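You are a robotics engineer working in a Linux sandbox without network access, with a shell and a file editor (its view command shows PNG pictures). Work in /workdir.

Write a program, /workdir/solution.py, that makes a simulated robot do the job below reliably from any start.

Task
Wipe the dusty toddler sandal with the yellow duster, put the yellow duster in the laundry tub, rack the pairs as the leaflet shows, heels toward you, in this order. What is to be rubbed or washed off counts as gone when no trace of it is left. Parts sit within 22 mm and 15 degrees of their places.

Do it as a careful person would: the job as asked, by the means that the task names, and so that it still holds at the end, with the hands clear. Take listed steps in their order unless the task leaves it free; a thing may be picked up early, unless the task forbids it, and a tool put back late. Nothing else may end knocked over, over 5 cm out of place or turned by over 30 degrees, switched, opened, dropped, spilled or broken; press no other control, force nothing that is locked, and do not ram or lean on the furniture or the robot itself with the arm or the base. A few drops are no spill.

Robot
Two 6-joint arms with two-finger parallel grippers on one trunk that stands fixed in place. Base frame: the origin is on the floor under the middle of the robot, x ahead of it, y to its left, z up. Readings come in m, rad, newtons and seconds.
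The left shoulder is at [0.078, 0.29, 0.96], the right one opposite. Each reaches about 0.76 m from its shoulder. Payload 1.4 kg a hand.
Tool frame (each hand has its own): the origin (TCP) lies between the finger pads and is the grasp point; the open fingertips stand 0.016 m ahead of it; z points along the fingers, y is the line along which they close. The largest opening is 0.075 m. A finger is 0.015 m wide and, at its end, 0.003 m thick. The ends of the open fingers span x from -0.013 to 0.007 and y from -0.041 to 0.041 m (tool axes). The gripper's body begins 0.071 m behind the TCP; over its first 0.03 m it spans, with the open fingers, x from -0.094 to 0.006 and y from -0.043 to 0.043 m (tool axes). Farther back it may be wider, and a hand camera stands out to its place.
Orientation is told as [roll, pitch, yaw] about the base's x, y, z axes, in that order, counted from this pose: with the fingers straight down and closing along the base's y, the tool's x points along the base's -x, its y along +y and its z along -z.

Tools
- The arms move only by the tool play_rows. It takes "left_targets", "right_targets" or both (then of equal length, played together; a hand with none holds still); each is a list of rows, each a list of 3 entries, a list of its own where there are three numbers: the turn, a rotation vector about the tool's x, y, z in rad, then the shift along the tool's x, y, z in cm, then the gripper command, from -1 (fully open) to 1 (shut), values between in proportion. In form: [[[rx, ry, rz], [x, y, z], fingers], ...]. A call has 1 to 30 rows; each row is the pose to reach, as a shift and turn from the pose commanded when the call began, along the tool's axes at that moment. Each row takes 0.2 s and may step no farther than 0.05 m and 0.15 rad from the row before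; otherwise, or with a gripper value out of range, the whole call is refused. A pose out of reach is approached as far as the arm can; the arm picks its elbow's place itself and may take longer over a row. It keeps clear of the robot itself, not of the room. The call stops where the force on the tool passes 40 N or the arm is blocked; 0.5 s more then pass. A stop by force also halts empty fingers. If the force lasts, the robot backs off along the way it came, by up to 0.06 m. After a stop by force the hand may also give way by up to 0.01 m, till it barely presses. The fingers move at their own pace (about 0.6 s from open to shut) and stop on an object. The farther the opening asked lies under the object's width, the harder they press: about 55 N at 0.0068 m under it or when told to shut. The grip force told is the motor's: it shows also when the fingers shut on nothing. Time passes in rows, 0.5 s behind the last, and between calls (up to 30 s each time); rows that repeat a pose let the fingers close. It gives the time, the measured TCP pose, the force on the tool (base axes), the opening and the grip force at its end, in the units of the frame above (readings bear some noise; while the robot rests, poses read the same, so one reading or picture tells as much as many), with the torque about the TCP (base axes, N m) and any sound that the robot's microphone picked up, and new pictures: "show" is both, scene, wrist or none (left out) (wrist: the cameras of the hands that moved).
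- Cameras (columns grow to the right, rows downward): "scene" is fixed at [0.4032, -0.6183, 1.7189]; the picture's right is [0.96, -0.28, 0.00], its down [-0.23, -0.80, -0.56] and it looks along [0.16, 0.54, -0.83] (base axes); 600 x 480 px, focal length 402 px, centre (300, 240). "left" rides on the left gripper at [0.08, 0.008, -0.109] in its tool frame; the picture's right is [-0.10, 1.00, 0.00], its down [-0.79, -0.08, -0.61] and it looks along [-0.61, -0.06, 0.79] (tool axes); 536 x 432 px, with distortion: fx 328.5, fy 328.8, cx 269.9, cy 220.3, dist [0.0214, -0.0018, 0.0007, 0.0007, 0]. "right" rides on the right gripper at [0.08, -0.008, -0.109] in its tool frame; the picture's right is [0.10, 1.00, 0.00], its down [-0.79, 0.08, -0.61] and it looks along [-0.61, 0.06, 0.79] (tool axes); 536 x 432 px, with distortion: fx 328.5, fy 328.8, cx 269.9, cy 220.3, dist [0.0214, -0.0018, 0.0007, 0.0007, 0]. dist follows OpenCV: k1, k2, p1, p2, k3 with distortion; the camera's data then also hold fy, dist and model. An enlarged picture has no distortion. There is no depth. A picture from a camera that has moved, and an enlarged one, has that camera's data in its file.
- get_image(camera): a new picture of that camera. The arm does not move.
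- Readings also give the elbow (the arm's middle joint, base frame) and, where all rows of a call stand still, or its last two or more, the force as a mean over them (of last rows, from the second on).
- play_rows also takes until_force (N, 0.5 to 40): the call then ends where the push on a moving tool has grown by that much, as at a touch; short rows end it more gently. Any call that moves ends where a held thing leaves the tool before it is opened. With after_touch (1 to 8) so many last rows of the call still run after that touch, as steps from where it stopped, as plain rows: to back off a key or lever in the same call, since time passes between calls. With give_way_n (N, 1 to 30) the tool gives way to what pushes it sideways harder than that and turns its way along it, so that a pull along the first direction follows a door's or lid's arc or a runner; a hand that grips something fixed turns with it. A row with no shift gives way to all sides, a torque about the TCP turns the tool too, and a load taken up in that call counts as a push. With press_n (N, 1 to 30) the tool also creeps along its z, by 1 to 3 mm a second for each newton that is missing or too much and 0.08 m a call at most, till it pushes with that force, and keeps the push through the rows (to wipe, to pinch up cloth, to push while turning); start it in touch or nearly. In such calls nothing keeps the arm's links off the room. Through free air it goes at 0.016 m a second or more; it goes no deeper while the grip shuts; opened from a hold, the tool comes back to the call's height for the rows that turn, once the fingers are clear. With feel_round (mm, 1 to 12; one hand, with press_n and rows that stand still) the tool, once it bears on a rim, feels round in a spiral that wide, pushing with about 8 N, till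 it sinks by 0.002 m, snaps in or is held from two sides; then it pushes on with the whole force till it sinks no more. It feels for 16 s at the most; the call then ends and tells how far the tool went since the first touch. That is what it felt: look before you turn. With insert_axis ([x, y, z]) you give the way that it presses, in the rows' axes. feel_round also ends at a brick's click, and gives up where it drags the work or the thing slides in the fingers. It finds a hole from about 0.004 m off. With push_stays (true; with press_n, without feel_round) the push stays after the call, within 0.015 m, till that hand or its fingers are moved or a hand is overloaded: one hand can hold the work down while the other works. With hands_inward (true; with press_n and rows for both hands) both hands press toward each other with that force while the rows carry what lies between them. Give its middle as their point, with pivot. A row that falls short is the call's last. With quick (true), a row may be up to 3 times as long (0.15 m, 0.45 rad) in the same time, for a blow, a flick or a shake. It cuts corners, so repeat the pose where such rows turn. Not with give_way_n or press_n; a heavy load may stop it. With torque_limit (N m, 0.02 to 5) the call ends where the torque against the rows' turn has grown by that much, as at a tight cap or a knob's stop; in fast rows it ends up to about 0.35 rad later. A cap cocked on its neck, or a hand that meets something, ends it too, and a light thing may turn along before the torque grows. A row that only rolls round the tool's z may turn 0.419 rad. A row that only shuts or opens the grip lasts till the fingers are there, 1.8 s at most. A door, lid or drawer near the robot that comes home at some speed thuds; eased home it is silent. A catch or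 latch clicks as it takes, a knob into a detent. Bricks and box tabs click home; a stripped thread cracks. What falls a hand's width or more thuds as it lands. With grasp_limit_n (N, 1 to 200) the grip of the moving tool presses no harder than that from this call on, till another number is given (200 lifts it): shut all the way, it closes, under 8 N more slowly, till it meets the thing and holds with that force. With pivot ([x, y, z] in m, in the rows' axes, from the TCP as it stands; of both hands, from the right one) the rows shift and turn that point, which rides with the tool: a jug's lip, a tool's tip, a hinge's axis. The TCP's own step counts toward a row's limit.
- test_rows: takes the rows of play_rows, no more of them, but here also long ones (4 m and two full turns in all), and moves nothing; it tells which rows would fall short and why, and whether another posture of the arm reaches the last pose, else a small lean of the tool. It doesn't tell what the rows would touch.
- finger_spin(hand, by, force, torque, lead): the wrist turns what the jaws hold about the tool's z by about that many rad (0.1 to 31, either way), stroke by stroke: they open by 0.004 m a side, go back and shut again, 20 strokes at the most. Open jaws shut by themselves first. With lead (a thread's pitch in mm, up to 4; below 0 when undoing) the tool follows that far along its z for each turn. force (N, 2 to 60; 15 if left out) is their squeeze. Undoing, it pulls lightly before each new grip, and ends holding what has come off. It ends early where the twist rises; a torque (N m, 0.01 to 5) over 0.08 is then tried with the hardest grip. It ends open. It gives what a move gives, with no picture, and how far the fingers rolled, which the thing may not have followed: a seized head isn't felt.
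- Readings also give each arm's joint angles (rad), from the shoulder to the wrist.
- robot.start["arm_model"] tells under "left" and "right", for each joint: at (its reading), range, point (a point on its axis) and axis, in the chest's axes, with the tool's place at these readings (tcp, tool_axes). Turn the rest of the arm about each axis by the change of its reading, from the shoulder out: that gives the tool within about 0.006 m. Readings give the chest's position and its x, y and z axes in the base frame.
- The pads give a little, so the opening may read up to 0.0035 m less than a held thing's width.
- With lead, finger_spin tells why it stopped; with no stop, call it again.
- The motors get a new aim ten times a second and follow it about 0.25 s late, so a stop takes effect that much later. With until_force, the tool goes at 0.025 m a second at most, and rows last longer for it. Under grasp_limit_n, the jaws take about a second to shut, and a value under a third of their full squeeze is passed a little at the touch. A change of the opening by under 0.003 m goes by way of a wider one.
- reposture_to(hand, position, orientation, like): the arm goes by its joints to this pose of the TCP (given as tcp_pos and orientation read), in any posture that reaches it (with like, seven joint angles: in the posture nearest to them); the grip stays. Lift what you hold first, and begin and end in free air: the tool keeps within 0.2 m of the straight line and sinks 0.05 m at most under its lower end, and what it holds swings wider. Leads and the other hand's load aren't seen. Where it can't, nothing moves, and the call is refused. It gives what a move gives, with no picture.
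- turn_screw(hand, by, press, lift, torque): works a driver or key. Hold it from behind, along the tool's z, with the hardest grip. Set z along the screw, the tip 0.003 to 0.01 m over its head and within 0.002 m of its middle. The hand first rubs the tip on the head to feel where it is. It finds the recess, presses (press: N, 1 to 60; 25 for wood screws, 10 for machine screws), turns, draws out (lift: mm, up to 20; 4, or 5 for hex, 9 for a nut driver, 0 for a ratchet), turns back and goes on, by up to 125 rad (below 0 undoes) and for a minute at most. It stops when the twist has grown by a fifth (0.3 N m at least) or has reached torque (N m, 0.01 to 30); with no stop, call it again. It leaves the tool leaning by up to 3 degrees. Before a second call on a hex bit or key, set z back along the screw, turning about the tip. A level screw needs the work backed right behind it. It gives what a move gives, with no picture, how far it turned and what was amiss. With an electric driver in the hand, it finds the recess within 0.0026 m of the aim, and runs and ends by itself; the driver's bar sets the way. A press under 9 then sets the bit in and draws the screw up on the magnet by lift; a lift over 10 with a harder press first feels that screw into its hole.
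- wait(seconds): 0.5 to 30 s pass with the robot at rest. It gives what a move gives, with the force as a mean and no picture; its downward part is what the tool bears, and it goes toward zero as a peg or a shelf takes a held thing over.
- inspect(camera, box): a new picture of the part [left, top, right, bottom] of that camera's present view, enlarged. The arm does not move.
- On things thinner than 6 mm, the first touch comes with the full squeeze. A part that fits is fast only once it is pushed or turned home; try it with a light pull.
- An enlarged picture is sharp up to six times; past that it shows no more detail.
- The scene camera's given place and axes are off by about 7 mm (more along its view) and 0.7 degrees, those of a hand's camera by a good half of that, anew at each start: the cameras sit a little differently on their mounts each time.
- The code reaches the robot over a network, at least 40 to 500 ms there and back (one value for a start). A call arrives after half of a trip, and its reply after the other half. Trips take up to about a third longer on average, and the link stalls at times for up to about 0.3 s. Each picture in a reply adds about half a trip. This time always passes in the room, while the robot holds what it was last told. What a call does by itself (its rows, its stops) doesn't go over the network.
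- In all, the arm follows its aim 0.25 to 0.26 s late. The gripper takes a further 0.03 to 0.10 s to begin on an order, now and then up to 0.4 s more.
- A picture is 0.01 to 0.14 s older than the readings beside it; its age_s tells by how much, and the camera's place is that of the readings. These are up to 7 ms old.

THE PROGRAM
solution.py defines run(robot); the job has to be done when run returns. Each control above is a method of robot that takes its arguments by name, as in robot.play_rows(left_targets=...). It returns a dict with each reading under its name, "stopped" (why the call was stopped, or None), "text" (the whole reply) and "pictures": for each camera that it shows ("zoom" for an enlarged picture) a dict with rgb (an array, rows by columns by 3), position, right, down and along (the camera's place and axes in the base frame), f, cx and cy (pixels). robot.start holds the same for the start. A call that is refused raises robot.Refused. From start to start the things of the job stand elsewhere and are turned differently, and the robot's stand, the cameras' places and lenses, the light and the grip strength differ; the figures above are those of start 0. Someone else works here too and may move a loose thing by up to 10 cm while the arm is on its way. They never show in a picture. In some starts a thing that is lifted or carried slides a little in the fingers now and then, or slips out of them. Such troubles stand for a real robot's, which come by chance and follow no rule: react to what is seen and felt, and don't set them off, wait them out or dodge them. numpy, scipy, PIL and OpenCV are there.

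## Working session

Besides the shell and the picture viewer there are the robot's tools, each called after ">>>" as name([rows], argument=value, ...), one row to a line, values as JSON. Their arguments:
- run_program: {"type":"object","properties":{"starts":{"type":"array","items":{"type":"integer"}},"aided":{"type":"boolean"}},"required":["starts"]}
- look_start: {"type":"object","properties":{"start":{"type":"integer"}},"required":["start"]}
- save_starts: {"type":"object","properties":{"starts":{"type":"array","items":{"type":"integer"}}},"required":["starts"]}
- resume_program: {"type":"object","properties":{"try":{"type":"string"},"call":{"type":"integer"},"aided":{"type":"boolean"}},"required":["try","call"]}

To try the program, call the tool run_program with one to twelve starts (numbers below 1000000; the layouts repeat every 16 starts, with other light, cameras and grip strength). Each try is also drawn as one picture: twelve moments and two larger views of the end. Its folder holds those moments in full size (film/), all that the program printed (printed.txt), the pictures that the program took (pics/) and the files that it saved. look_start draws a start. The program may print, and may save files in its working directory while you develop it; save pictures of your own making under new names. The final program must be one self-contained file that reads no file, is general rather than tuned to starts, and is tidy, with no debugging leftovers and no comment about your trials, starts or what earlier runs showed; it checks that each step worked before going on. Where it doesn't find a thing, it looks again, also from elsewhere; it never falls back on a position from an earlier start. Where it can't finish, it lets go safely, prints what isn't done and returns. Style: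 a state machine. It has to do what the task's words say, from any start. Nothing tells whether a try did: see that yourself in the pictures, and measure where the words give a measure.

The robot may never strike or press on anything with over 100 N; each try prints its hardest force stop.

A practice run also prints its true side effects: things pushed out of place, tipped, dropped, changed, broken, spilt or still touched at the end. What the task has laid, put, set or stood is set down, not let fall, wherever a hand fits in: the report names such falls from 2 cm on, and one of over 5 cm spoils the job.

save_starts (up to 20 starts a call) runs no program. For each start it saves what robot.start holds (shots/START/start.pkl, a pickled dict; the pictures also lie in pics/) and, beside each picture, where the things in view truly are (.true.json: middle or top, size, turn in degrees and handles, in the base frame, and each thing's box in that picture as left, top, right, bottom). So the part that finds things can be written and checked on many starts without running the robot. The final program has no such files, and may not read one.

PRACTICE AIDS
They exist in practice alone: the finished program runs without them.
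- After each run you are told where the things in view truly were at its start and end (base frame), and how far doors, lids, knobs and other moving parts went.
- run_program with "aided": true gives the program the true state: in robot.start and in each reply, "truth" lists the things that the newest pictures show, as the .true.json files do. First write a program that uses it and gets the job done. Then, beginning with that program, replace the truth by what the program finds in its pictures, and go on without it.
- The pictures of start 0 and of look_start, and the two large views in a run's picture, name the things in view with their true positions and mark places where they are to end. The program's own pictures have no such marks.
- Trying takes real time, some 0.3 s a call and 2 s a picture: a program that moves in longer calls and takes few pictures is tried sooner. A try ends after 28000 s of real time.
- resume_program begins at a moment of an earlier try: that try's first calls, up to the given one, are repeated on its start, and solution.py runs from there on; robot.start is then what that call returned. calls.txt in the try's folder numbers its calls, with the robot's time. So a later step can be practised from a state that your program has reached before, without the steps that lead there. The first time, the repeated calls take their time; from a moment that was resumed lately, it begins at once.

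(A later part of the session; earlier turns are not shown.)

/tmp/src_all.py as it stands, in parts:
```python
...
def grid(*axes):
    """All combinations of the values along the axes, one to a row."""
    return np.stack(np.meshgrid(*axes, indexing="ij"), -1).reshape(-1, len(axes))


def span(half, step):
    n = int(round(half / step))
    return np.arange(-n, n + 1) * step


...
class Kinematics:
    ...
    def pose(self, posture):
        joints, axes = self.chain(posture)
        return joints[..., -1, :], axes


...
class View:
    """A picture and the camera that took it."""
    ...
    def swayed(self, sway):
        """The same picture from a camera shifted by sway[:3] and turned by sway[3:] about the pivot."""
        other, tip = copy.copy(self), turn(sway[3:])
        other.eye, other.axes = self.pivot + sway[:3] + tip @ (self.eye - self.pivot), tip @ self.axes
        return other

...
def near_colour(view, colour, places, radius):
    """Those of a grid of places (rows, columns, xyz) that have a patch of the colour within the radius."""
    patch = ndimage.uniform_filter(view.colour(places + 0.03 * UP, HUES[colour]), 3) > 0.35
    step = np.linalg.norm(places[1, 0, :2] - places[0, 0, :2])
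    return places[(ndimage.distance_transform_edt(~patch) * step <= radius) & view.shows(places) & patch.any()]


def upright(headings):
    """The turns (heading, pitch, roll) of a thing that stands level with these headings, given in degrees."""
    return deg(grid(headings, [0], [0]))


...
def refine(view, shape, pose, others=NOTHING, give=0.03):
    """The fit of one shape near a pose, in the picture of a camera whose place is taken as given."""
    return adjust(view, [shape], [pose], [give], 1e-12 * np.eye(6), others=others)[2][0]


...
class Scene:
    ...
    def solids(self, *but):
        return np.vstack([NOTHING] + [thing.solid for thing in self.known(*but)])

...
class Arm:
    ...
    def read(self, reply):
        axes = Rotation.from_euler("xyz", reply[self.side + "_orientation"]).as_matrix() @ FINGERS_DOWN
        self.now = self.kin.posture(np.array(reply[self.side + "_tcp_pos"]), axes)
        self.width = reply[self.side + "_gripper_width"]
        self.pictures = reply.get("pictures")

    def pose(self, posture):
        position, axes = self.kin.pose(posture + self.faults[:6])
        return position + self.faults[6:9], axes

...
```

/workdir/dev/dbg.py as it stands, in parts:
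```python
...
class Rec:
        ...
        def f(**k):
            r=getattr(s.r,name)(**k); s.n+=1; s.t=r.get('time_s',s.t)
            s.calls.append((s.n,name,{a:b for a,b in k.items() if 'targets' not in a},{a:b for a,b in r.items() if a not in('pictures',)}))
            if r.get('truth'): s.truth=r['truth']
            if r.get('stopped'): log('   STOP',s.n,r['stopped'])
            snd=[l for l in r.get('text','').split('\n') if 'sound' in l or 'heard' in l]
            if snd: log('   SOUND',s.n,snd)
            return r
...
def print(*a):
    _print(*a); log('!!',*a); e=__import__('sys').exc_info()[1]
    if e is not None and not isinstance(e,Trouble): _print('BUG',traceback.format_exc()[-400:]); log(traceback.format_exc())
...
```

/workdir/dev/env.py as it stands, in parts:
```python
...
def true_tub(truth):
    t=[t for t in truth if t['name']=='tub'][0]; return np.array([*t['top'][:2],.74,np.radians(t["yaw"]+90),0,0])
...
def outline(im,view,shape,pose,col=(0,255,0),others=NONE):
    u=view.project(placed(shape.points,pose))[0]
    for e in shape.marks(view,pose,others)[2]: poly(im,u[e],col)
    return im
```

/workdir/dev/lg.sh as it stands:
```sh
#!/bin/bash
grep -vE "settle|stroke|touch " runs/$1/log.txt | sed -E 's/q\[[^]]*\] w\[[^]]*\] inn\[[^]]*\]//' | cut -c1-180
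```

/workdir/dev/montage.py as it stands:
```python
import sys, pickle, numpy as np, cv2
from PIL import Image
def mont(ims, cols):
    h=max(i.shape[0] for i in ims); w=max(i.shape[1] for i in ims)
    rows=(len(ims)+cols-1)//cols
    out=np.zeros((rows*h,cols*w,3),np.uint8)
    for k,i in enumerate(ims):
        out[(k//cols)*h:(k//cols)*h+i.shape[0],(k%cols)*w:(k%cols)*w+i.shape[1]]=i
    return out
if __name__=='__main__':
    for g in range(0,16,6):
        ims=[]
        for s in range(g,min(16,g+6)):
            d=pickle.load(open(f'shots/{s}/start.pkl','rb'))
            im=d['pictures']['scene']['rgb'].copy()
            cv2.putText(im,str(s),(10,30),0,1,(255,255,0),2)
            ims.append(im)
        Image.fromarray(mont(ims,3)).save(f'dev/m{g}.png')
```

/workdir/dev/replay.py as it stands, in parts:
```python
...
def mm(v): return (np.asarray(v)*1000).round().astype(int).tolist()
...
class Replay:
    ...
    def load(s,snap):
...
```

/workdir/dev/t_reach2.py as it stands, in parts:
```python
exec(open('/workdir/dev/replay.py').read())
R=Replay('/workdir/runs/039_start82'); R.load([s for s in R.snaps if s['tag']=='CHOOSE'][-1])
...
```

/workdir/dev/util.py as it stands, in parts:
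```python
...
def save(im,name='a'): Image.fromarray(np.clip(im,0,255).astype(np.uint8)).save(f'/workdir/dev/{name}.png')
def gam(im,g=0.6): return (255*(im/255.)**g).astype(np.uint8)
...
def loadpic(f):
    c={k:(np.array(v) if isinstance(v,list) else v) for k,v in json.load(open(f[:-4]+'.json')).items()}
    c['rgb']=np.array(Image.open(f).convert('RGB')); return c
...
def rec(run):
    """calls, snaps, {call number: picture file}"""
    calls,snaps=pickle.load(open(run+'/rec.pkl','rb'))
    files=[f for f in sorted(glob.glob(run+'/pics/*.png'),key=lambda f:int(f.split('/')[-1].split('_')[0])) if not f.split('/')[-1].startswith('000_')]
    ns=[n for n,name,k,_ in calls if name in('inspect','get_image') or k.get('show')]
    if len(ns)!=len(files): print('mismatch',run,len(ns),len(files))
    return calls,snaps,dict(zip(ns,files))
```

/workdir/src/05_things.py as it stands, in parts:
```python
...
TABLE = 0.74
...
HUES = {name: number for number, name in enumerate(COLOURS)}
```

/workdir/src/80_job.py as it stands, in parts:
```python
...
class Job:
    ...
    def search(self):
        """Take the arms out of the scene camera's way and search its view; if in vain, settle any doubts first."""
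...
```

>>> run_program(starts=[84,92,93,94,95,97], aided=true)

```text
start 84: the program ran to its end; ended at 130 s after 79 calls; force stops 0; side effects: none; picture: runs/041_start84/film.png
truly, at the start (base frame, m): yellow duster middle [0.732, 0.449, 0.751]; dusty toddler sandal middle [0.521, 0.136, 0.763], turned -90.0 degrees; tub top [0.776, -0.411, 0.744], turned -93.0 degrees; toddler clog middle [0.538, 0.223, 0.765], turned -83.0 degrees; toddler clog middle [0.473, 0.469, 0.765], turned 18.0 degrees; toddler sandal middle [0.542, -0.143, 0.763], turned -85.0 degrees; toddler trainer middle [0.559, -0.306, 0.775], turned -89.0 degrees; toddler trainer middle [0.522, 0.322, 0.775], turned -74.0 degrees; toddler slip-on middle [0.569, -0.457, 0.767], turned -117.0 degrees; toddler slip-on middle [0.533, 0.006, 0.767], turned -63.0 degrees
truly, at the end (base frame, m): yellow duster middle [0.77, -0.409, 0.758]; dusty toddler sandal middle [0.521, 0.136, 0.763], turned -90.0 degrees; tub top [0.783, -0.411, 0.744], turned -94.0 degrees; toddler clog middle [0.538, 0.223, 0.765], turned -83.0 degrees; toddler clog middle [0.473, 0.469, 0.765], turned 18.0 degrees; toddler sandal middle [0.542, -0.143, 0.763], turned -85.0 degrees; toddler trainer middle [0.559, -0.306, 0.775], turned -89.0 degrees; toddler trainer middle [0.522, 0.322, 0.775], turned -74.0 degrees; toddler slip-on middle [0.569, -0.457, 0.767], turned -117.0 degrees; toddler slip-on middle [0.533, 0.006, 0.767], turned -63.0 degrees
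Not done: the left clog is not racked; the right clog is not racked; the left sandal is not racked; the right sandal is not racked; the left trainer is not racked; the right trainer is not racked; the left slip-on is not racked; the right slip-on is not racked

start 92: the program ran to its end; ended at 145 s after 83 calls; force stops 0; side effects: none; picture: runs/041_start92/film.png
truly, at the start (base frame, m): yellow duster middle [0.732, 0.449, 0.751]; dusty toddler sandal middle [0.528, 0.122, 0.763], turned -102.0 degrees; tub top [0.783, -0.384, 0.744], turned -95.0 degrees; toddler clog middle [0.527, 0.219, 0.765], turned -90.0 degrees; toddler clog middle [0.58, 0.52, 0.765], turned -35.0 degrees; toddler sandal middle [0.52, -0.12, 0.763], turned 76.0 degrees; toddler trainer middle [0.538, -0.22, 0.775], turned -84.0 degrees; toddler trainer middle [0.53, 0.297, 0.775], turned -85.0 degrees; toddler slip-on middle [0.522, -0.379, 0.767], turned 86.0 degrees; toddler slip-on middle [0.528, 0.004, 0.767], turned -83.0 degrees
truly, at the end (base frame, m): yellow duster middle [0.768, -0.367, 0.756]; dusty toddler sandal middle [0.528, 0.122, 0.763], turned -102.0 degrees; tub top [0.783, -0.384, 0.744], turned -95.0 degrees; toddler clog middle [0.527, 0.219, 0.765], turned -90.0 degrees; toddler clog middle [0.58, 0.52, 0.765], turned -35.0 degrees; toddler sandal middle [0.52, -0.12, 0.763], turned 76.0 degrees; toddler trainer middle [0.538, -0.22, 0.775], turned -84.0 degrees; toddler trainer middle [0.53, 0.297, 0.775], turned -85.0 degrees; toddler slip-on middle [0.522, -0.379, 0.767], turned 86.0 degrees; toddler slip-on middle [0.528, 0.004, 0.767], turned -83.0 degrees
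Not done: the left clog is not racked; the right clog is not racked; the left sandal is not racked; the right sandal is not racked; the left trainer is not racked; the right trainer is not racked; the left slip-on is not racked; the right slip-on is not racked

start 93: the program ran to its end; ended at 370 s after 151 calls; force stops 0; side effects: none; picture: runs/041_start93/film.png
truly, at the start (base frame, m): yellow duster middle [0.682, 0.399, 0.751]; dusty toddler sandal middle [0.488, 0.085, 0.763], turned -91.0 degrees; tub top [0.761, -0.43, 0.744], turned -75.0 degrees; toddler clog middle [0.491, 0.17, 0.765], turned -91.0 degrees; toddler clog middle [0.56, 0.486, 0.765], turned -9.0 degrees; toddler sandal middle [0.487, -0.14, 0.763], turned -84.0 degrees; toddler trainer middle [0.48, -0.297, 0.775], turned -61.0 degrees; toddler trainer middle [0.486, 0.255, 0.775], turned -90.0 degrees; toddler slip-on middle [0.553, -0.48, 0.767], turned 143.0 degrees; toddler slip-on middle [0.473, -0.038, 0.767], turned 67.0 degrees; toddler shoe rack middle [0.671, 0.0, 0.771], turned -90.0 degrees
truly, at the end (base frame, m): yellow duster middle [0.74, -0.443, 0.756]; dusty toddler sandal middle [0.437, 0.063, 0.763], turned -91.0 degrees; tub top [0.73, -0.426, 0.744], turned -71.0 degrees; toddler clog middle [0.491, 0.17, 0.765], turned -91.0 degrees; toddler clog middle [0.56, 0.486, 0.765], turned -9.0 degrees; toddler sandal middle [0.487, -0.14, 0.763], turned -84.0 degrees; toddler trainer middle [0.48, -0.297, 0.775], turned -61.0 degrees; toddler trainer middle [0.486, 0.255, 0.775], turned -90.0 degrees; toddler slip-on middle [0.554, -0.475, 0.767], turned 162.0 degrees; toddler slip-on middle [0.473, -0.038, 0.767], turned 67.0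 degrees; toddler shoe rack middle [0.628, -0.095, 0.788], turned -101.0 degrees; laundry tub middle [0.73, -0.426, 0.762], turned -71.0 degrees
FETCH_DUSTER: the right hand was stopped: stopped in row 7 (right hand): the held thing left the tool; the commanded pose is now the measured one
EXAMINE: the right trainer is not where it was
Not done: the left clog is not racked; the right clog is not racked; the left sandal is not racked; the right sandal is not racked; the left trainer is not racked; the right trainer is not racked; the left slip-on is not racked; the right slip-on is not racked

start 94: the program ran to its end; ended at 185 s after 150 calls; force stops 0; side effects: none; picture: runs/041_start94/film.png
truly, at the start (base frame, m): yellow duster middle [0.682, 0.399, 0.751]; dusty toddler sandal middle [0.472, 0.073, 0.763], turned -84.0 degrees; tub top [0.673, -0.444, 0.744], turned -95.0 degrees; toddler clog middle [0.469, 0.179, 0.765], turned -75.0 degrees; toddler clog middle [0.541, 0.473, 0.765], turned -63.0 degrees; toddler sandal middle [0.487, -0.162, 0.763], turned -88.0 degrees; toddler trainer middle [0.455, -0.293, 0.775], turned -100.0 degrees; toddler trainer middle [0.492, 0.295, 0.775], turned -109.0 degrees; toddler slip-on middle [0.482, -0.424, 0.767], turned -138.0 degrees; toddler slip-on middle [0.481, -0.071, 0.767], turned 90.0 degrees
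truly, at the end (base frame, m): yellow duster middle [0.661, -0.627, 0.767]; dusty toddler sandal middle [0.472, 0.073, 0.763], turned -84.0 degrees; tub top [0.674, -0.558, 0.744], turned -124.0 degrees; toddler clog middle [0.469, 0.179, 0.765], turned -75.0 degrees; toddler clog middle [0.541, 0.473, 0.765], turned -63.0 degrees; toddler sandal middle [0.487, -0.162, 0.763], turned -88.0 degrees; toddler trainer middle [0.455, -0.293, 0.775], turned -100.0 degrees; toddler trainer middle [0.492, 0.295, 0.775], turned -109.0 degrees; toddler slip-on middle [0.482, -0.424, 0.767], turned -138.0 degrees; toddler slip-on middle [0.481, -0.071, 0.767], turned 90.0 degrees
STOW_DUSTER: the tub has moved
STOW_DUSTER: the tub has moved
STOW_DUSTER: the tub has moved
STOW_DUSTER: the tub has moved
STOW_DUSTER: the tub has moved
STOW_DUSTER: the tub has moved
STOW_DUSTER: the tub has moved
STOW_DUSTER: the tub has moved
Not done: the duster is not in the tub; the left clog is not racked; the right clog is not racked; the left sandal is not racked; the right sandal is not racked; the left trainer is not racked; the right trainer is not racked; the left slip-on is not racked; the right slip-on is not racked

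start 95: the program ran to its end; ended at 153 s after 78 calls; force stops 0; side effects: none; picture: runs/041_start95/film.png
truly, at the start (base frame, m): yellow duster middle [0.732, 0.449, 0.751]; dusty toddler sandal middle [0.527, 0.118, 0.763], turned -85.0 degrees; tub top [0.764, -0.381, 0.744], turned -93.0 degrees; toddler clog middle [0.514, 0.226, 0.765], turned -89.0 degrees; toddler clog middle [0.516, 0.527, 0.765], turned 6.0 degrees; toddler sandal middle [0.533, -0.149, 0.763], turned -90.0 degrees; toddler trainer middle [0.525, -0.235, 0.775], turned -92.0 degrees; toddler trainer middle [0.531, 0.311, 0.775], turned -89.0 degrees; toddler slip-on middle [0.533, -0.326, 0.767], turned 98.0 degrees; toddler slip-on middle [0.53, 0.018, 0.767], turned -97.0 degrees
truly, at the end (base frame, m): yellow duster middle [0.787, -0.377, 0.755]; dusty toddler sandal middle [0.527, 0.118, 0.763], turned -85.0 degrees; tub top [0.778, -0.381, 0.744], turned -92.0 degrees; toddler clog middle [0.514, 0.226, 0.765], turned -89.0 degrees; toddler clog middle [0.516, 0.527, 0.765], turned 6.0 degrees; toddler sandal middle [0.533, -0.149, 0.763], turned -90.0 degrees; toddler trainer middle [0.525, -0.235, 0.775], turned -92.0 degrees; toddler trainer middle [0.531, 0.311, 0.775], turned -89.0 degrees; toddler slip-on middle [0.533, -0.326, 0.767], turned 98.0 degrees; toddler slip-on middle [0.53, 0.018, 0.767], turned -97.0 degrees
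Not done: the left clog is not racked; the right clog is not racked; the left sandal is not racked; the right sandal is not racked; the left trainer is not racked; the right trainer is not racked; the left slip-on is not racked; the right slip-on is not racked

start 97: the program ran to its end; ended at 121 s after 88 calls; force stops 0; side effects: none; picture: runs/041_start97/film.png
truly, at the start (base frame, m): yellow duster middle [0.732, 0.449, 0.751]; dusty toddler sandal middle [0.529, 0.118, 0.763], turned -88.0 degrees; tub top [0.75, -0.403, 0.744], turned -61.0 degrees; toddler clog middle [0.549, 0.209, 0.765], turned -90.0 degrees; toddler clog middle [0.545, 0.459, 0.765], turned 58.0 degrees; toddler sandal middle [0.531, -0.112, 0.763], turned -94.0 degrees; toddler trainer middle [0.527, -0.207, 0.775], turned -99.0 degrees; toddler trainer middle [0.542, 0.339, 0.775], turned -99.0 degrees; toddler slip-on middle [0.467, -0.333, 0.767], turned 44.0 degrees; toddler slip-on middle [0.515, -0.019, 0.767], turned -92.0 degrees
truly, at the end (base frame, m): yellow duster middle [0.661, 0.243, 0.787]; dusty toddler sandal middle [0.529, 0.118, 0.763], turned -88.0 degrees; tub top [0.75, -0.403, 0.744], turned -61.0 degrees; toddler clog middle [0.549, 0.209, 0.765], turned -90.0 degrees; toddler clog middle [0.545, 0.459, 0.765], turned 58.0 degrees; toddler sandal middle [0.531, -0.112, 0.763], turned -94.0 degrees; toddler trainer middle [0.527, -0.207, 0.775], turned -99.0 degrees; toddler trainer middle [0.542, 0.339, 0.775], turned -99.0 degrees; toddler slip-on middle [0.467, -0.333, 0.767], turned 44.0 degrees; toddler slip-on middle [0.515, -0.019, 0.767], turned -92.0 degrees
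STOW_DUSTER: there is no way to reach into the tub
STOW_DUSTER: there is no way to reach into the tub
STOW_DUSTER: there is no way to reach into the tub
STOW_DUSTER: there is no way to reach into the tub
STOW_DUSTER: there is no way to reach into the tub
STOW_DUSTER: there is no way to reach into the tub
STOW_DUSTER: there is no way to reach into the tub
STOW_DUSTER: there is no way to reach into the tub
Not done: the duster is not in the tub; the left clog is not racked; the right clog is not racked; the left sandal is not racked; the right sandal is not racked; the left trainer is not racked; the right trainer is not racked; the left slip-on is not racked; the right slip-on is not racked
```

```bash
cd /workdir; for s in 93 94 97; do echo == $s; dev/lg.sh 041_start$s | grep -vE "candidate|found|CHOOSE|SURVEY|RECOVER" | sed -n '/FETCH/,$p' | head -32 | cut -c1-130; done; python3 - <<'E'
import sys; sys.path.insert(0,'dev')
from util import *
for st in (93,94,97):
    c,s,P=rec(f'runs/041_start{st}'); last=None
    for x in s:
        p=x['poses']['tub']
        if p is not None and (last is None or abs(p-last).max()>0): print(st,x['n'],p[:2],np.degrees(p[3])); last=p
    print([n for n in P if n>20])
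E
```

```text
== 93
23 t52 FETCH_DUSTER 
   grip#31 left duster w0.0038 at[655, 387, 760]
35 t73 STOW_DUSTER 
35 t73 HAND_OVER 
   grip#40 right duster w0.0093 at[545, 33, 943]
   release#41 left w0.0035 at[513, 9, 1011] moved[21, 24, 5]
45 t99 STOW_DUSTER 
   RIM (-0.03, 0.08, 0.02)
   release#51 right w0.0024 at[695, -344, 811] moved[1, -1, 1]
   in_tub 0.0 False
55 t120 FETCH_DUSTER 
   grip#64 right duster w0.0282 at[694, -295, 793]
   STOP 66 stopped in row 7 (right hand): the held thing left the tool; the commanded pose is now the measured one
!! FETCH_DUSTER: the right hand was stopped: stopped in row 7 (right hand): the held thing left the tool; the commanded pose is no
   grip#67 right duster w0.0000 at[632, -421, 911]
   doubt ['rack 2.6/0.7->1.3/0.7 1']
   in_tub 0.0 False
70 t152 FETCH_DUSTER 
   grip#80 right duster w0.0016 at[617, -412, 756]
   doubt ['left clog 2.3/1.0->1.8/1.0 5', 'right clog 2.2/1.0->1.3/1.0 3', 'left sandal 2.2/1.0->0.5/1.0 3', 'left trainer 2.0/1.0
86 t174 STOW_DUSTER 
   release#92 right w0.0016 at[704, -439, 840] moved[-1, 1, -3]
   doubt ['right sandal 2.1/1.0->0.6/1.0 2', 'right trainer 1.7/1.0->0.4/0.9 4']
   in_tub 0.01 True
96 t200 EXAMINE 
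   sight#98 left  lcl:2.4/1.0
     left clog moved[0, 3] 1  true[560, 486, 740] 81 tilt0 d[-13, -5] -3
   sight#100 left  rcl:2.4/0.9 lsa:1.8/0.9 ltr:2.1/0.5
     left trainer moved[-60, 0] 4  true[486, 255, 740] 0 tilt0 d[-74, -9] 3
   sight#102 left  lsa:2.2/0.9 ltr:1.6/0.4 lsl:2.3/0.2 rcl:2.5/1.0
     right clog moved[1, 1] 2  true[491, 170, 740] -1 tilt0 d[-13, -5] -0
   sight#104 left  rcl:2.3/0.9 rsa:1.8/0.3 lsl:2.1/1.0 lsa:2.3/0.7
== 94
23 t37 FETCH_DUSTER 
   grip#32 left duster w0.0033 at[672, 394, 757]
36 t55 STOW_DUSTER 
36 t55 HAND_OVER 
   grip#44 right duster w0.0076 at[561, 34, 946]
   release#45 left w0.0031 at[527, 9, 1012] moved[21, 22, 5]
49 t79 STOW_DUSTER 
   RIM (-0.03, -0.08, 0.02)
   release#56 right w0.0025 at[637, -520, 812] moved[-1, 0, -2]
   in_tub 0.0 False
60 t98 FETCH_DUSTER 
   grip#68 right duster w0.0066 at[683, -524, 763]
72 t118 STOW_DUSTER 
!! STOW_DUSTER: the tub has moved
   grip#75 right duster w0.0063 at[628, -635, 933]
78 t122 STOW_DUSTER 
!! STOW_DUSTER: the tub has moved
   grip#82 right duster w0.0063 at[629, -636, 936]
85 t127 STOW_DUSTER 
!! STOW_DUSTER: the tub has moved
   grip#89 right duster w0.0063 at[629, -636, 938]
92 t132 STOW_DUSTER 
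!! STOW_DUSTER: the tub has moved
   grip#96 right duster w0.0063 at[626, -634, 935]
99 t137 STOW_DUSTER 
!! STOW_DUSTER: the tub has moved
   grip#103 right duster w0.0063 at[628, -635, 941]
106 t142 STOW_DUSTER 
!! STOW_DUSTER: the tub has moved
   grip#110 right duster w0.0063 at[627, -635, 931]
113 t146 STOW_DUSTER 
!! STOW_DUSTER: the tub has moved
== 97
23 t45 FETCH_DUSTER 
   grip#31 left duster w0.0024 at[690, 424, 760]
35 t63 STOW_DUSTER 
!! STOW_DUSTER: there is no way to reach into the tub
   grip#36 left duster w0.0024 at[621, 245, 958]
39 t66 STOW_DUSTER 
!! STOW_DUSTER: there is no way to reach into the tub
   grip#40 left duster w0.0024 at[621, 245, 958]
43 t69 STOW_DUSTER 
!! STOW_DUSTER: there is no way to reach into the tub
   grip#44 left duster w0.0024 at[621, 245, 959]
47 t72 STOW_DUSTER 
!! STOW_DUSTER: there is no way to reach into the tub
   grip#48 left duster w0.0024 at[621, 245, 959]
51 t75 STOW_DUSTER 
!! STOW_DUSTER: there is no way to reach into the tub
   grip#52 left duster w0.0024 at[621, 245, 959]
55 t78 STOW_DUSTER 
!! STOW_DUSTER: there is no way to reach into the tub
   grip#56 left duster w0.0024 at[621, 245, 960]
59 t81 STOW_DUSTER 
!! STOW_DUSTER: there is no way to reach into the tub
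   grip#60 left duster w0.0024 at[621, 245, 960]
63 t84 STOW_DUSTER 
!! STOW_DUSTER: there is no way to reach into the tub
63 t84 GIVE_UP 
   release#86 left w0.0024 at[623, 242, 796] moved[-2, -2, 1]
!! Not done: the duster is not in the tub; the left clog is not racked; the right clog is not racked; the left sandal is not racke
end calls 88 sim 121 real 182 cpu 24 rss 328
93 6 [ 0.7492 -0.4356] 17.522082608859872
[21, 23, 25, 34, 35, 44, 45, 48, 54, 55, 57, 69, 70, 72, 83, 84, 85, 86, 88, 95, 96, 98, 100, 102, 104, 106, 108, 111, 113, 114, 116, 118, 121, 122, 123, 125, 126, 128, 131, 132, 133, 135, 136, 138, 140, 142, 144, 146, 148, 151]
94 6 [ 0.6742 -0.4418] -1.3935879578575072
94 72 [ 0.6533 -0.6497] -10.56740819008988
[21, 23, 25, 35, 36, 48, 49, 52, 59, 60, 62, 71, 72, 74, 77, 78, 81, 84, 85, 88, 91, 92, 95, 98, 99, 102, 105, 106, 109, 112, 113, 116, 119, 120, 123]
97 6 [ 0.8223 -0.5682] -61.216332710672575
[21, 23, 25, 34, 35, 38, 39, 42, 43, 46, 47, 50, 51, 54, 55, 58, 59, 62, 63]
```

```bash
cd /workdir; python3 - <<'E'
import sys; sys.path.insert(0,'dev')
from util import *
ims=[]
for st,ns in ((93,(55,57,69)),(94,(60,72,74)),(97,(6,35,63))):
    c,s,P=rec(f'runs/041_start{st}')
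    ims+=[cv2.resize(gam(loadpic(P[n])['rgb'],.7),(536,432)) for n in ns]
save(np.vstack([np.hstack(ims[i:i+3]) for i in range(0,len(ims),3)]))
E
```

```text
(no output)
```

View /workdir/dev/a.png

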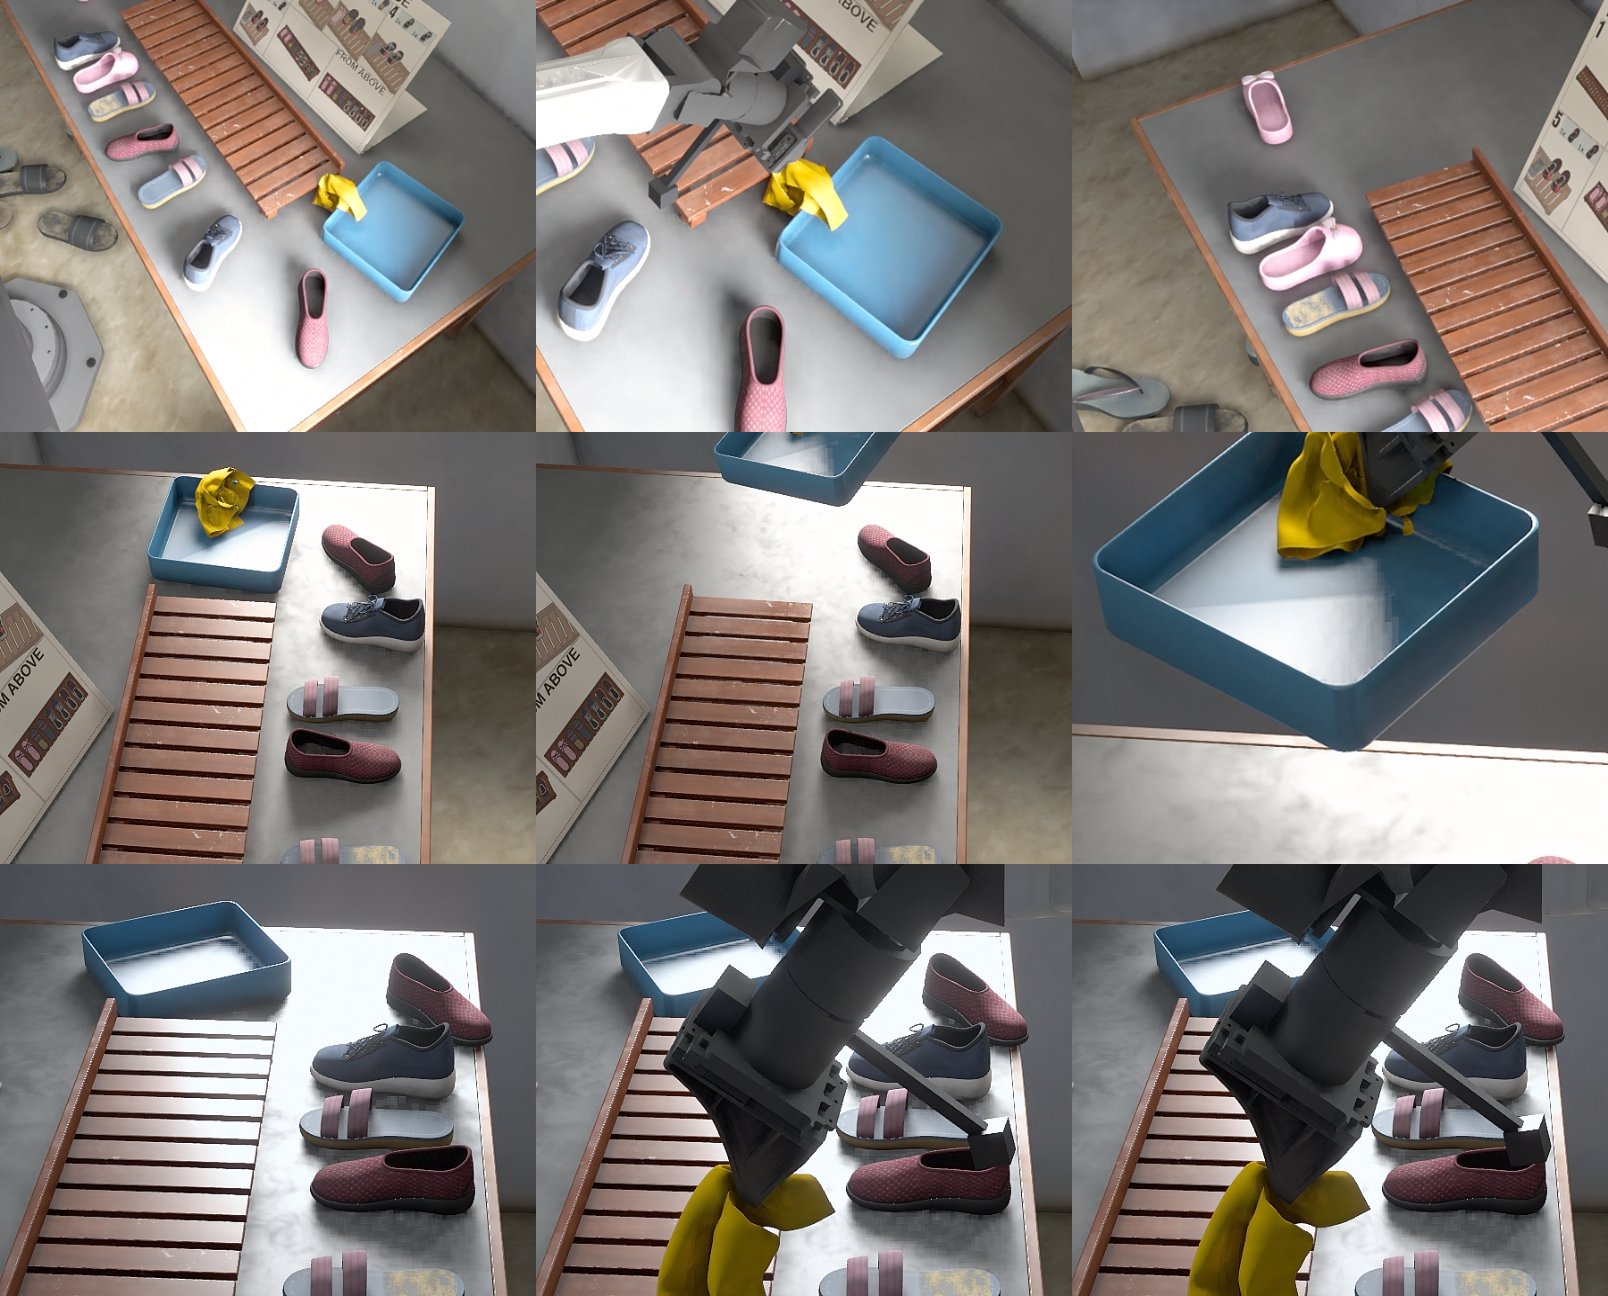

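```bash
cd /workdir; ls -d runs/*/pics | wc -l; for f in runs/0[234]*/log.txt; do grep -A8 "FETCH_DUSTER *$" $f | grep -m3 "grep\|grip#.*duster" | awk '{print $4}'; done | sort | uniq -c | awk '{printf "%s:%s ",$2,$1}'; echo; sed -n 45,61p src/05_things.py; cat > dev/t_tub.py <<'E'
exec(open('/workdir/dev/replay.py').read())
for run in sorted(glob.glob('/workdir/runs/039*')+glob.glob('/workdir/runs/041*')):
    R=Replay(run); sn=[s for s in R.snaps if s['poses']['rack'] is not None][0]; R.load(sn); sc=R.scene; n=sn['n']
    v=View(loadpic(R.P[n])).swayed(sn['sway']); sc.tub.pose=None
    T=true_tub(R.C[n][3]['truth'])
    places=near_colour(v,'aqua',sc.places(span(0.3,0.01),span(0.7,0.01)),0.07)
    st=search(v,sc.tub.shape,places[places[:,2]==TABLE],upright(np.arange(-80,91,10)),count=4)
    F=[refine(v,sc.tub.shape,p,sc.solids(sc.tub)) for p in st]
    g=search(v,sc.tub.shape,T[:3]+grid(span(.04,.005),span(.04,.005),[0]),T[None,3:],count=1)[0]; F.append(refine(v,sc.tub.shape,g,sc.solids(sc.tub)))
    print(run[-11:],len(places),' | '.join('%3.0f c%.2f e%.2f s%.1f'%(1000*np.linalg.norm(f.pose[:2]-T[:2]),f.colour,f.edges,f.share) for f in F))
E
OMP_NUM_THREADS=1 python3 dev/t_tub.py
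```

```text
30
w0.0000:1 w0.0016:2 w0.0017:2 w0.0018:2 w0.0019:2 w0.0020:3 w0.0021:5 w0.0022:3 w0.0023:10 w0.0024:4 w0.0025:5 w0.0026:4 w0.0027:3 w0.0028:5 w0.0029:1 w0.0030:1 w0.0031:2 w0.0033:1 w0.0035:1 w0.0038:1 w0.0043:1 w0.0045:1 w0.0066:1 w0.0282:1 
# The leaflet's steps in their order: kind, foot (1 left, -1 right), place to the left of the rack's middle.
LEAFLET = [("clog", 1, 0.255), ("clog", -1, 0.185), ("sandal", 1, 0.108), ("sandal", -1, 0.038),
           ("trainer", 1, -0.038), ("trainer", -1, -0.108), ("slip-on", 1, -0.185), ("slip-on", -1, -0.255)]

# Colours in logarithmic red-green and blue-green contrast and brightness:
# hue (degrees), saturation, its spread, spread across the hue, brightness, its spread.
COLOURS = {
    "pink": (22, 0.26, 0.09, 0.04, 5.0, 0.5), "lining": (24, 0.32, 0.11, 0.03, 5.0, 0.45),
    "red": (12, 0.47, 0.11, 0.04, 4.3, 0.7), "blue": (121, 0.20, 0.07, 0.03, 4.1, 0.7),
    "footbed": (130, 0.13, 0.06, 0.025, 5.0, 0.4), "white": (-20, 0.03, 0.05, 0.035, 4.9, 0.6),
    "black": (20, 0.03, 0.07, 0.04, 3.3, 0.6), "tan": (-60, 0.33, 0.12, 0.07, 4.3, 0.8),
    "wood": (-27, 0.44, 0.18, 0.05, 4.7, 0.45), "aqua": (154, 0.5, 0.2, 0.06, 4.6, 0.6),
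    "yellow": (-82, 2.0, 0.6, 0.12, 4.3, 0.5), "dust": (-65, 0.15, 0.1, 0.025, 5.1, 0.35),
    "table": (0, 0.0, 0.025, 0.028, 4.8, 0.6),
}
HUES = {name: number for number, name in enumerate(COLOURS)}

039_start80 977   8 c1.00 e0.65 s1.0 |  11 c1.00 e0.52 s1.0 |  39 c0.61 e0.41 s1.0 |  38 c0.65 e0.28 s1.0 |   6 c1.00 e0.67 s1.0
039_start81 1217  22 c0.74 e0.42 s1.0 |  20 c0.70 e0.57 s1.0 |  31 c0.63 e0.27 s0.9 |  30 c0.73 e0.22 s1.0 |  22 c0.69 e0.51 s1.0
039_start82 971  32 c0.95 e0.56 s1.0 |  34 c0.95 e0.46 s1.0 |  34 c0.82 e0.28 s1.0 |  39 c0.66 e0.39 s1.0 |  26 c0.95 e0.68 s1.0
039_start83 857   6 c0.94 e0.71 s1.0 |  17 c0.91 e0.46 s1.0 |  18 c0.84 e0.36 s1.0 |  14 c0.70 e0.46 s1.0 |   6 c0.94 e0.72 s1.0
039_start84 1094  20 c0.96 e0.62 s1.0 |  19 c0.94 e0.42 s1.0 |  20 c0.91 e0.37 s1.0 |  36 c0.97 e0.37 s1.0 |  21 c0.95 e0.74 s1.0
039_start85 877   7 c0.91 e0.56 s1.0 |   4 c0.88 e0.39 s1.0 |   7 c0.94 e0.43 s1.0 |  35 c0.54 e0.43 s1.0 |   4 c0.95 e0.66 s1.0
039_start86 1181  11 c0.96 e0.69 s1.0 |  19 c0.99 e0.48 s1.0 |  12 c0.89 e0.47 s0.9 |  12 c0.95 e0.26 s1.0 |  13 c0.95 e0.71 s1.0
039_start87 967  17 c1.00 e0.68 s1.0 |  19 c1.00 e0.54 s1.0 |  18 c1.00 e0.52 s1.0 |  39 c0.52 e0.40 s1.0 |  15 c1.00 e0.71 s1.0
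039_start88 1290   8 c0.85 e0.48 s1.0 |  12 c0.87 e0.73 s1.0 |  14 c0.87 e0.45 s1.0 |  30 c0.86 e0.38 s1.0 |  13 c0.86 e0.54 s1.0
039_start89 922   5 c0.97 e0.71 s1.0 |   9 c0.79 e0.49 s1.0 |  15 c0.86 e0.39 s1.0 |  27 c0.85 e0.34 s1.0 |   5 c0.97 e0.73 s1.0
039_start90 980  13 c0.99 e0.71 s1.0 |  14 c0.99 e0.44 s1.0 |  15 c0.85 e0.37 s1.0 |  30 c0.59 e0.43 s1.0 |  14 c0.99 e0.70 s1.0
039_start91 996  16 c1.00 e0.59 s1.0 |  19 c1.00 e0.52 s1.0 |  28 c0.85 e0.38 s1.0 |  34 c0.69 e0.39 s1.0 |  11 c1.00 e0.64 s1.0
041_start84 1048  20 c0.96 e0.61 s1.0 |  19 c0.93 e0.42 s1.0 |  20 c0.91 e0.36 s1.0 |  36 c0.97 e0.37 s1.0 |  21 c0.95 e0.74 s1.0
041_start92 1169  15 c0.96 e0.59 s1.0 |   8 c0.96 e0.56 s1.0 |  20 c0.93 e0.39 s1.0 |  16 c0.88 e0.39 s1.0 |  15 c0.96 e0.65 s1.0
041_start93 930  13 c1.00 e0.67 s1.0 |  19 c0.90 e0.45 s1.0 |  23 c0.75 e0.41 s1.0 |  32 c0.72 e0.39 s1.0 |  11 c1.00 e0.69 s1.0
041_start94 956   2 c0.69 e0.59 s1.0 |   7 c0.71 e0.53 s1.0 |   4 c0.57 e0.37 s1.0 |  54 c0.55 e0.61 s0.8 |   0 c0.67 e0.68 s1.0
041_start95 1207   6 c0.92 e0.67 s1.0 |   9 c0.90 e0.47 s1.0 |   4 c0.90 e0.39 s1.0 |  25 c0.78 e0.35 s1.0 |   4 c0.92 e0.71 s1.0
041_start97 1239   4 c0.71 e0.57 s1.0 |   1 c0.66 e0.43 s1.0 |  24 c0.61 e0.25 s1.0 |  22 c0.63 e0.26 s1.0 |   6 c0.77 e0.58 s1.0
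```

```bash
cd /workdir; cat > dev/t_tub2.py <<'E'
exec(open('/workdir/dev/replay.py').read())
R=Replay('/workdir/runs/041_start97'); sn=[s for s in R.snaps if s['poses']['rack'] is not None][0]; R.load(sn); sc=R.scene; n=sn['n']; print(n,sc.tub.pose)
ims=[]
for k in (n-1,n):
    v=View(loadpic(R.P[k])).swayed(sn['sway']); sc.tub.pose=None
    places=near_colour(v,'aqua',sc.places(span(0.3,0.01),span(0.7,0.01)),0.07)
    st=search(v,sc.tub.shape,places[places[:,2]==TABLE],upright(np.arange(-80,91,10)),count=4)
    F=[refine(v,sc.tub.shape,p,sc.solids(sc.tub)) for p in st]
    print(len(places),' | '.join('%s c%.2f e%.2f s%.1f'%(mm(f.pose[:2]),f.colour,f.edges,f.share) for f in F))
    f=refine(v,sc.tub.shape,sn['poses']['tub'],sc.solids(sc.tub)); print(f)
    ims+=[outline(gam(v.rgb,.7).copy(),v,sc.tub.shape,sn['poses']['tub']),np.repeat((127+127*v.likeness[HUES['aqua']])[...,None],3,2)]
save(np.vstack([np.hstack(ims[:2]),np.hstack(ims[2:])]))
E
OMP_NUM_THREADS=1 python3 dev/t_tub2.py
```

```text
6 [ 0.8223 -0.5682  0.74   -1.0684  0.      0.    ]
1112 [759, -415] c0.54 e0.64 s0.9 | [751, -414] c0.55 e0.67 s1.0 | [822, -568] c0.90 e0.73 s0.4 | [819, -565] c0.86 e0.70 s0.4
Fit(pose=array([ 0.8219, -0.5694,  0.74  , -1.0766,  0.    ,  0.    ]), colour=np.float64(0.8982571275737541), edges=np.float64(0.7413011016891226), share=np.float64(0.3701415989391169), length=np.float64(199.32062718496996))
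1239 [751, -406] c0.71 e0.57 s1.0 | [750, -404] c0.66 e0.43 s1.0 | [735, -421] c0.61 e0.25 s1.0 | [737, -420] c0.63 e0.26 s1.0
Fit(pose=array([ 0.8227, -0.5709,  0.74  , -1.0746,  0.    ,  0.    ]), colour=np.float64(-0.028706677035101342), edges=np.float64(0.47261719705863253), share=np.float64(0.7888148971570496), length=np.float64(759.6306443456506))
```

View /workdir/dev/a.png

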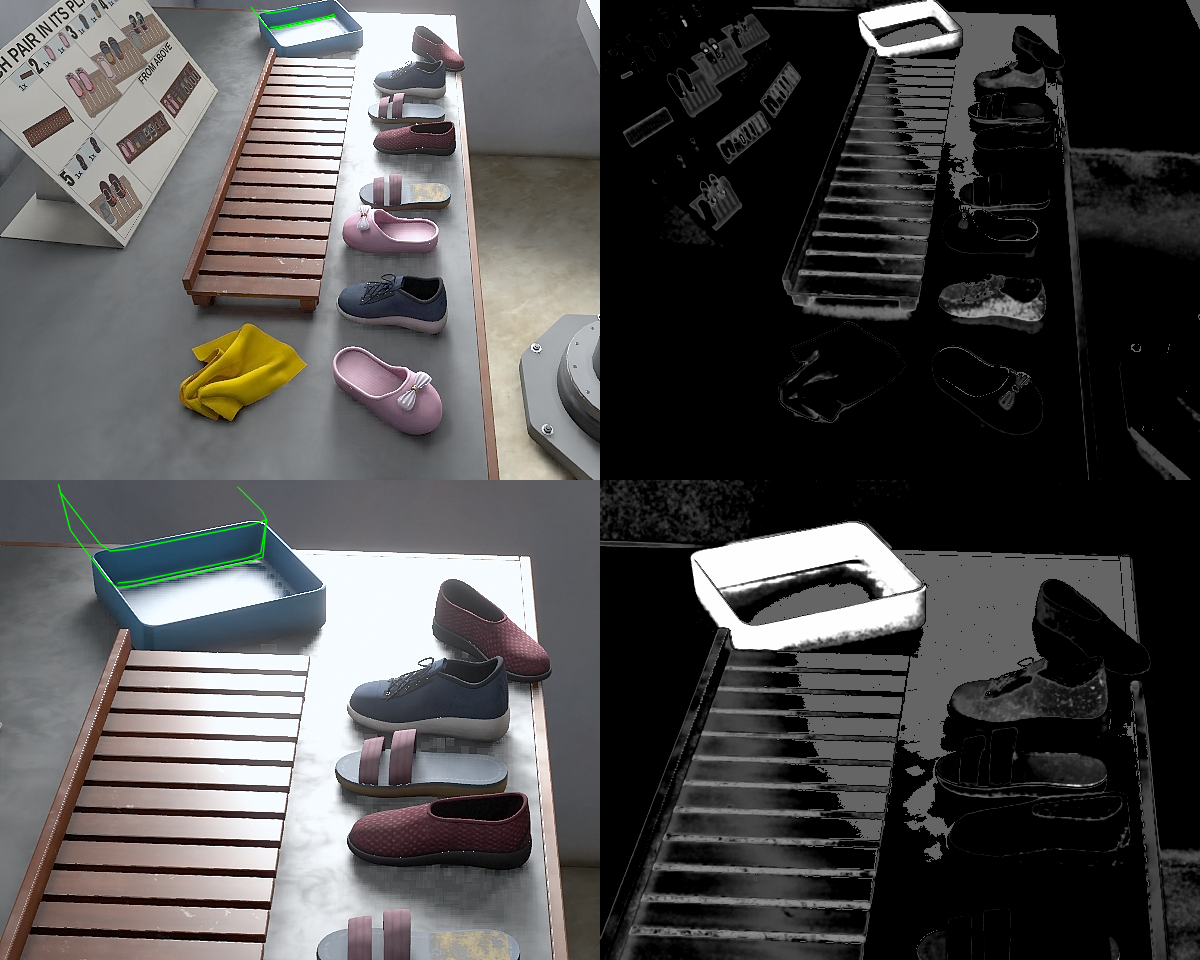

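```bash
cd /workdir; sed -n 1,75p src/20_shapes.py
```

```text
# ---------------------------------------------------------------- what the things look like

def covered(view, points, triangles, gap=0.004):
    """Which points lie behind one of the triangles, as the camera sees them."""
    at, depth = view.project(points)
    corners, far = view.project(np.swapaxes(triangles, 0, 1))
    low, high, nearest = corners.min(0).T, corners.max(0).T, far.min(0)
    near = np.flatnonzero((high[0] > at[:, 0].min()) & (low[0] < at[:, 0].max()) & (high[1] > at[:, 1].min())
                          & (low[1] < at[:, 1].max()) & (nearest > 0.02))
    p, t = np.nonzero((at[:, :1] >= low[0, near]) & (at[:, :1] <= high[0, near]) & (at[:, 1:] >= low[1, near])
                      & (at[:, 1:] <= high[1, near]) & (nearest[near] < depth[:, None] - gap))
    arms = corners[:, near[t]] - at[p]
    b, c = arms[[1, 2, 0]], arms[[2, 0, 1]]
    share = b[..., 0] * c[..., 1] - b[..., 1] * c[..., 0]
    share /= share.sum(0) + 1e-9
    hit = (share.min(0) > -1e-4) & ((share * far[:, near[t]]).sum(0) < depth[p] - gap)
    return np.bincount(p[hit], minlength=len(points)) > 0


class Shape:
    """A surface of four-cornered faces. Each sheet is a grid of points with a colour for each band."""

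    def __init__(self, sheets):
        points, faces, colours, count = [], [], [], 0
        for sheet, bands in sheets:
            index = count + np.arange(sheet[..., 0].size).reshape(sheet.shape[:2])
            faces.append(np.stack([index[:-1, :-1], index[:-1, 1:], index[1:, 1:], index[1:, :-1]], -1).reshape(-1, 4))
            colours += [band for band in bands for _ in range(sheet.shape[1] - 1)]
            points.append(sheet.reshape(-1, 3))
            count += index.size
        self.points = np.vstack(points)
        self.radius = np.linalg.norm(self.points, axis=1).max()
        _, kept, same = np.unique(self.points.round(6) + 0.0, axis=0, return_index=True, return_inverse=True)
        self.faces = kept[same.ravel()][np.vstack(faces)]
        self.colours = np.array([HUES[colour] for colour in colours])
        corners = self.points[self.faces]
        self.middles = corners.mean(1)
        self.normals = np.cross(corners[:, 2] - corners[:, 0], corners[:, 3] - corners[:, 1]) / 2
        self.triangles = np.vstack([corners[:, :3], corners[:, [0, 2, 3]]])
        sides = {}
        for number, face in enumerate(self.faces):
            for pair in zip(face, np.roll(face, 1)):
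                if pair[0] != pair[1]:
                    sides.setdefault(tuple(sorted(pair)), []).append(number)
        self.edges = np.array(list(sides))
        self.sides = np.array([(f[0], f[-1]) for f in sides.values()])
        unit = self.normals / (np.linalg.norm(self.normals, axis=1, keepdims=True) + 1e-12)
        first, second = self.sides.T
        self.sharp = ((first == second) | (self.colours[first] != self.colours[second])
                      | ((unit[first] * unit[second]).sum(1) < 0.1)) & (self.colours[first] != HUES["table"])

    def marks(self, view, pose, others):
        """What shows of the shape at this pose: faces with their shares of the picture, and edges."""
        rays = unplaced(view.eye, pose) - self.middles
        facing = (rays * self.normals).sum(1) / np.linalg.norm(rays, axis=1) ** 3
        outline = facing[self.sides[:, 0]] * facing[self.sides[:, 1]] < 0
        edges = self.edges[self.sharp | outline]
        points = placed(np.vstack([self.middles, self.points[edges].mean(1)]), pose)
        free = view.shows(points)
        if not free.any():
            return np.zeros(0, int), np.zeros(0), edges[:0]
        shown = ~covered(view, points, placed(self.triangles, pose))
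        free &= shown & ~covered(view, points, others)
        count = len(facing)
        area = np.abs(facing) / (np.abs(facing) * shown[:count]).sum()
        return np.flatnonzero(free[:count]), area[free[:count]], edges[free[count:]]

    @cached_property
    def field(self):
        """Distances from the shape, taken as solid down to its base: a grid's corner, its step, the values."""
        low, high = self.points.min(0) - 0.06, self.points.max(0) + 0.06
        step = max(0.002, np.prod(high - low) ** (1 / 3) / 85)
        size = np.ceil((high - low) / step).astype(int)
        tops = np.full(size[:2], -1, np.float32)
        corners = self.points[self.faces]
```

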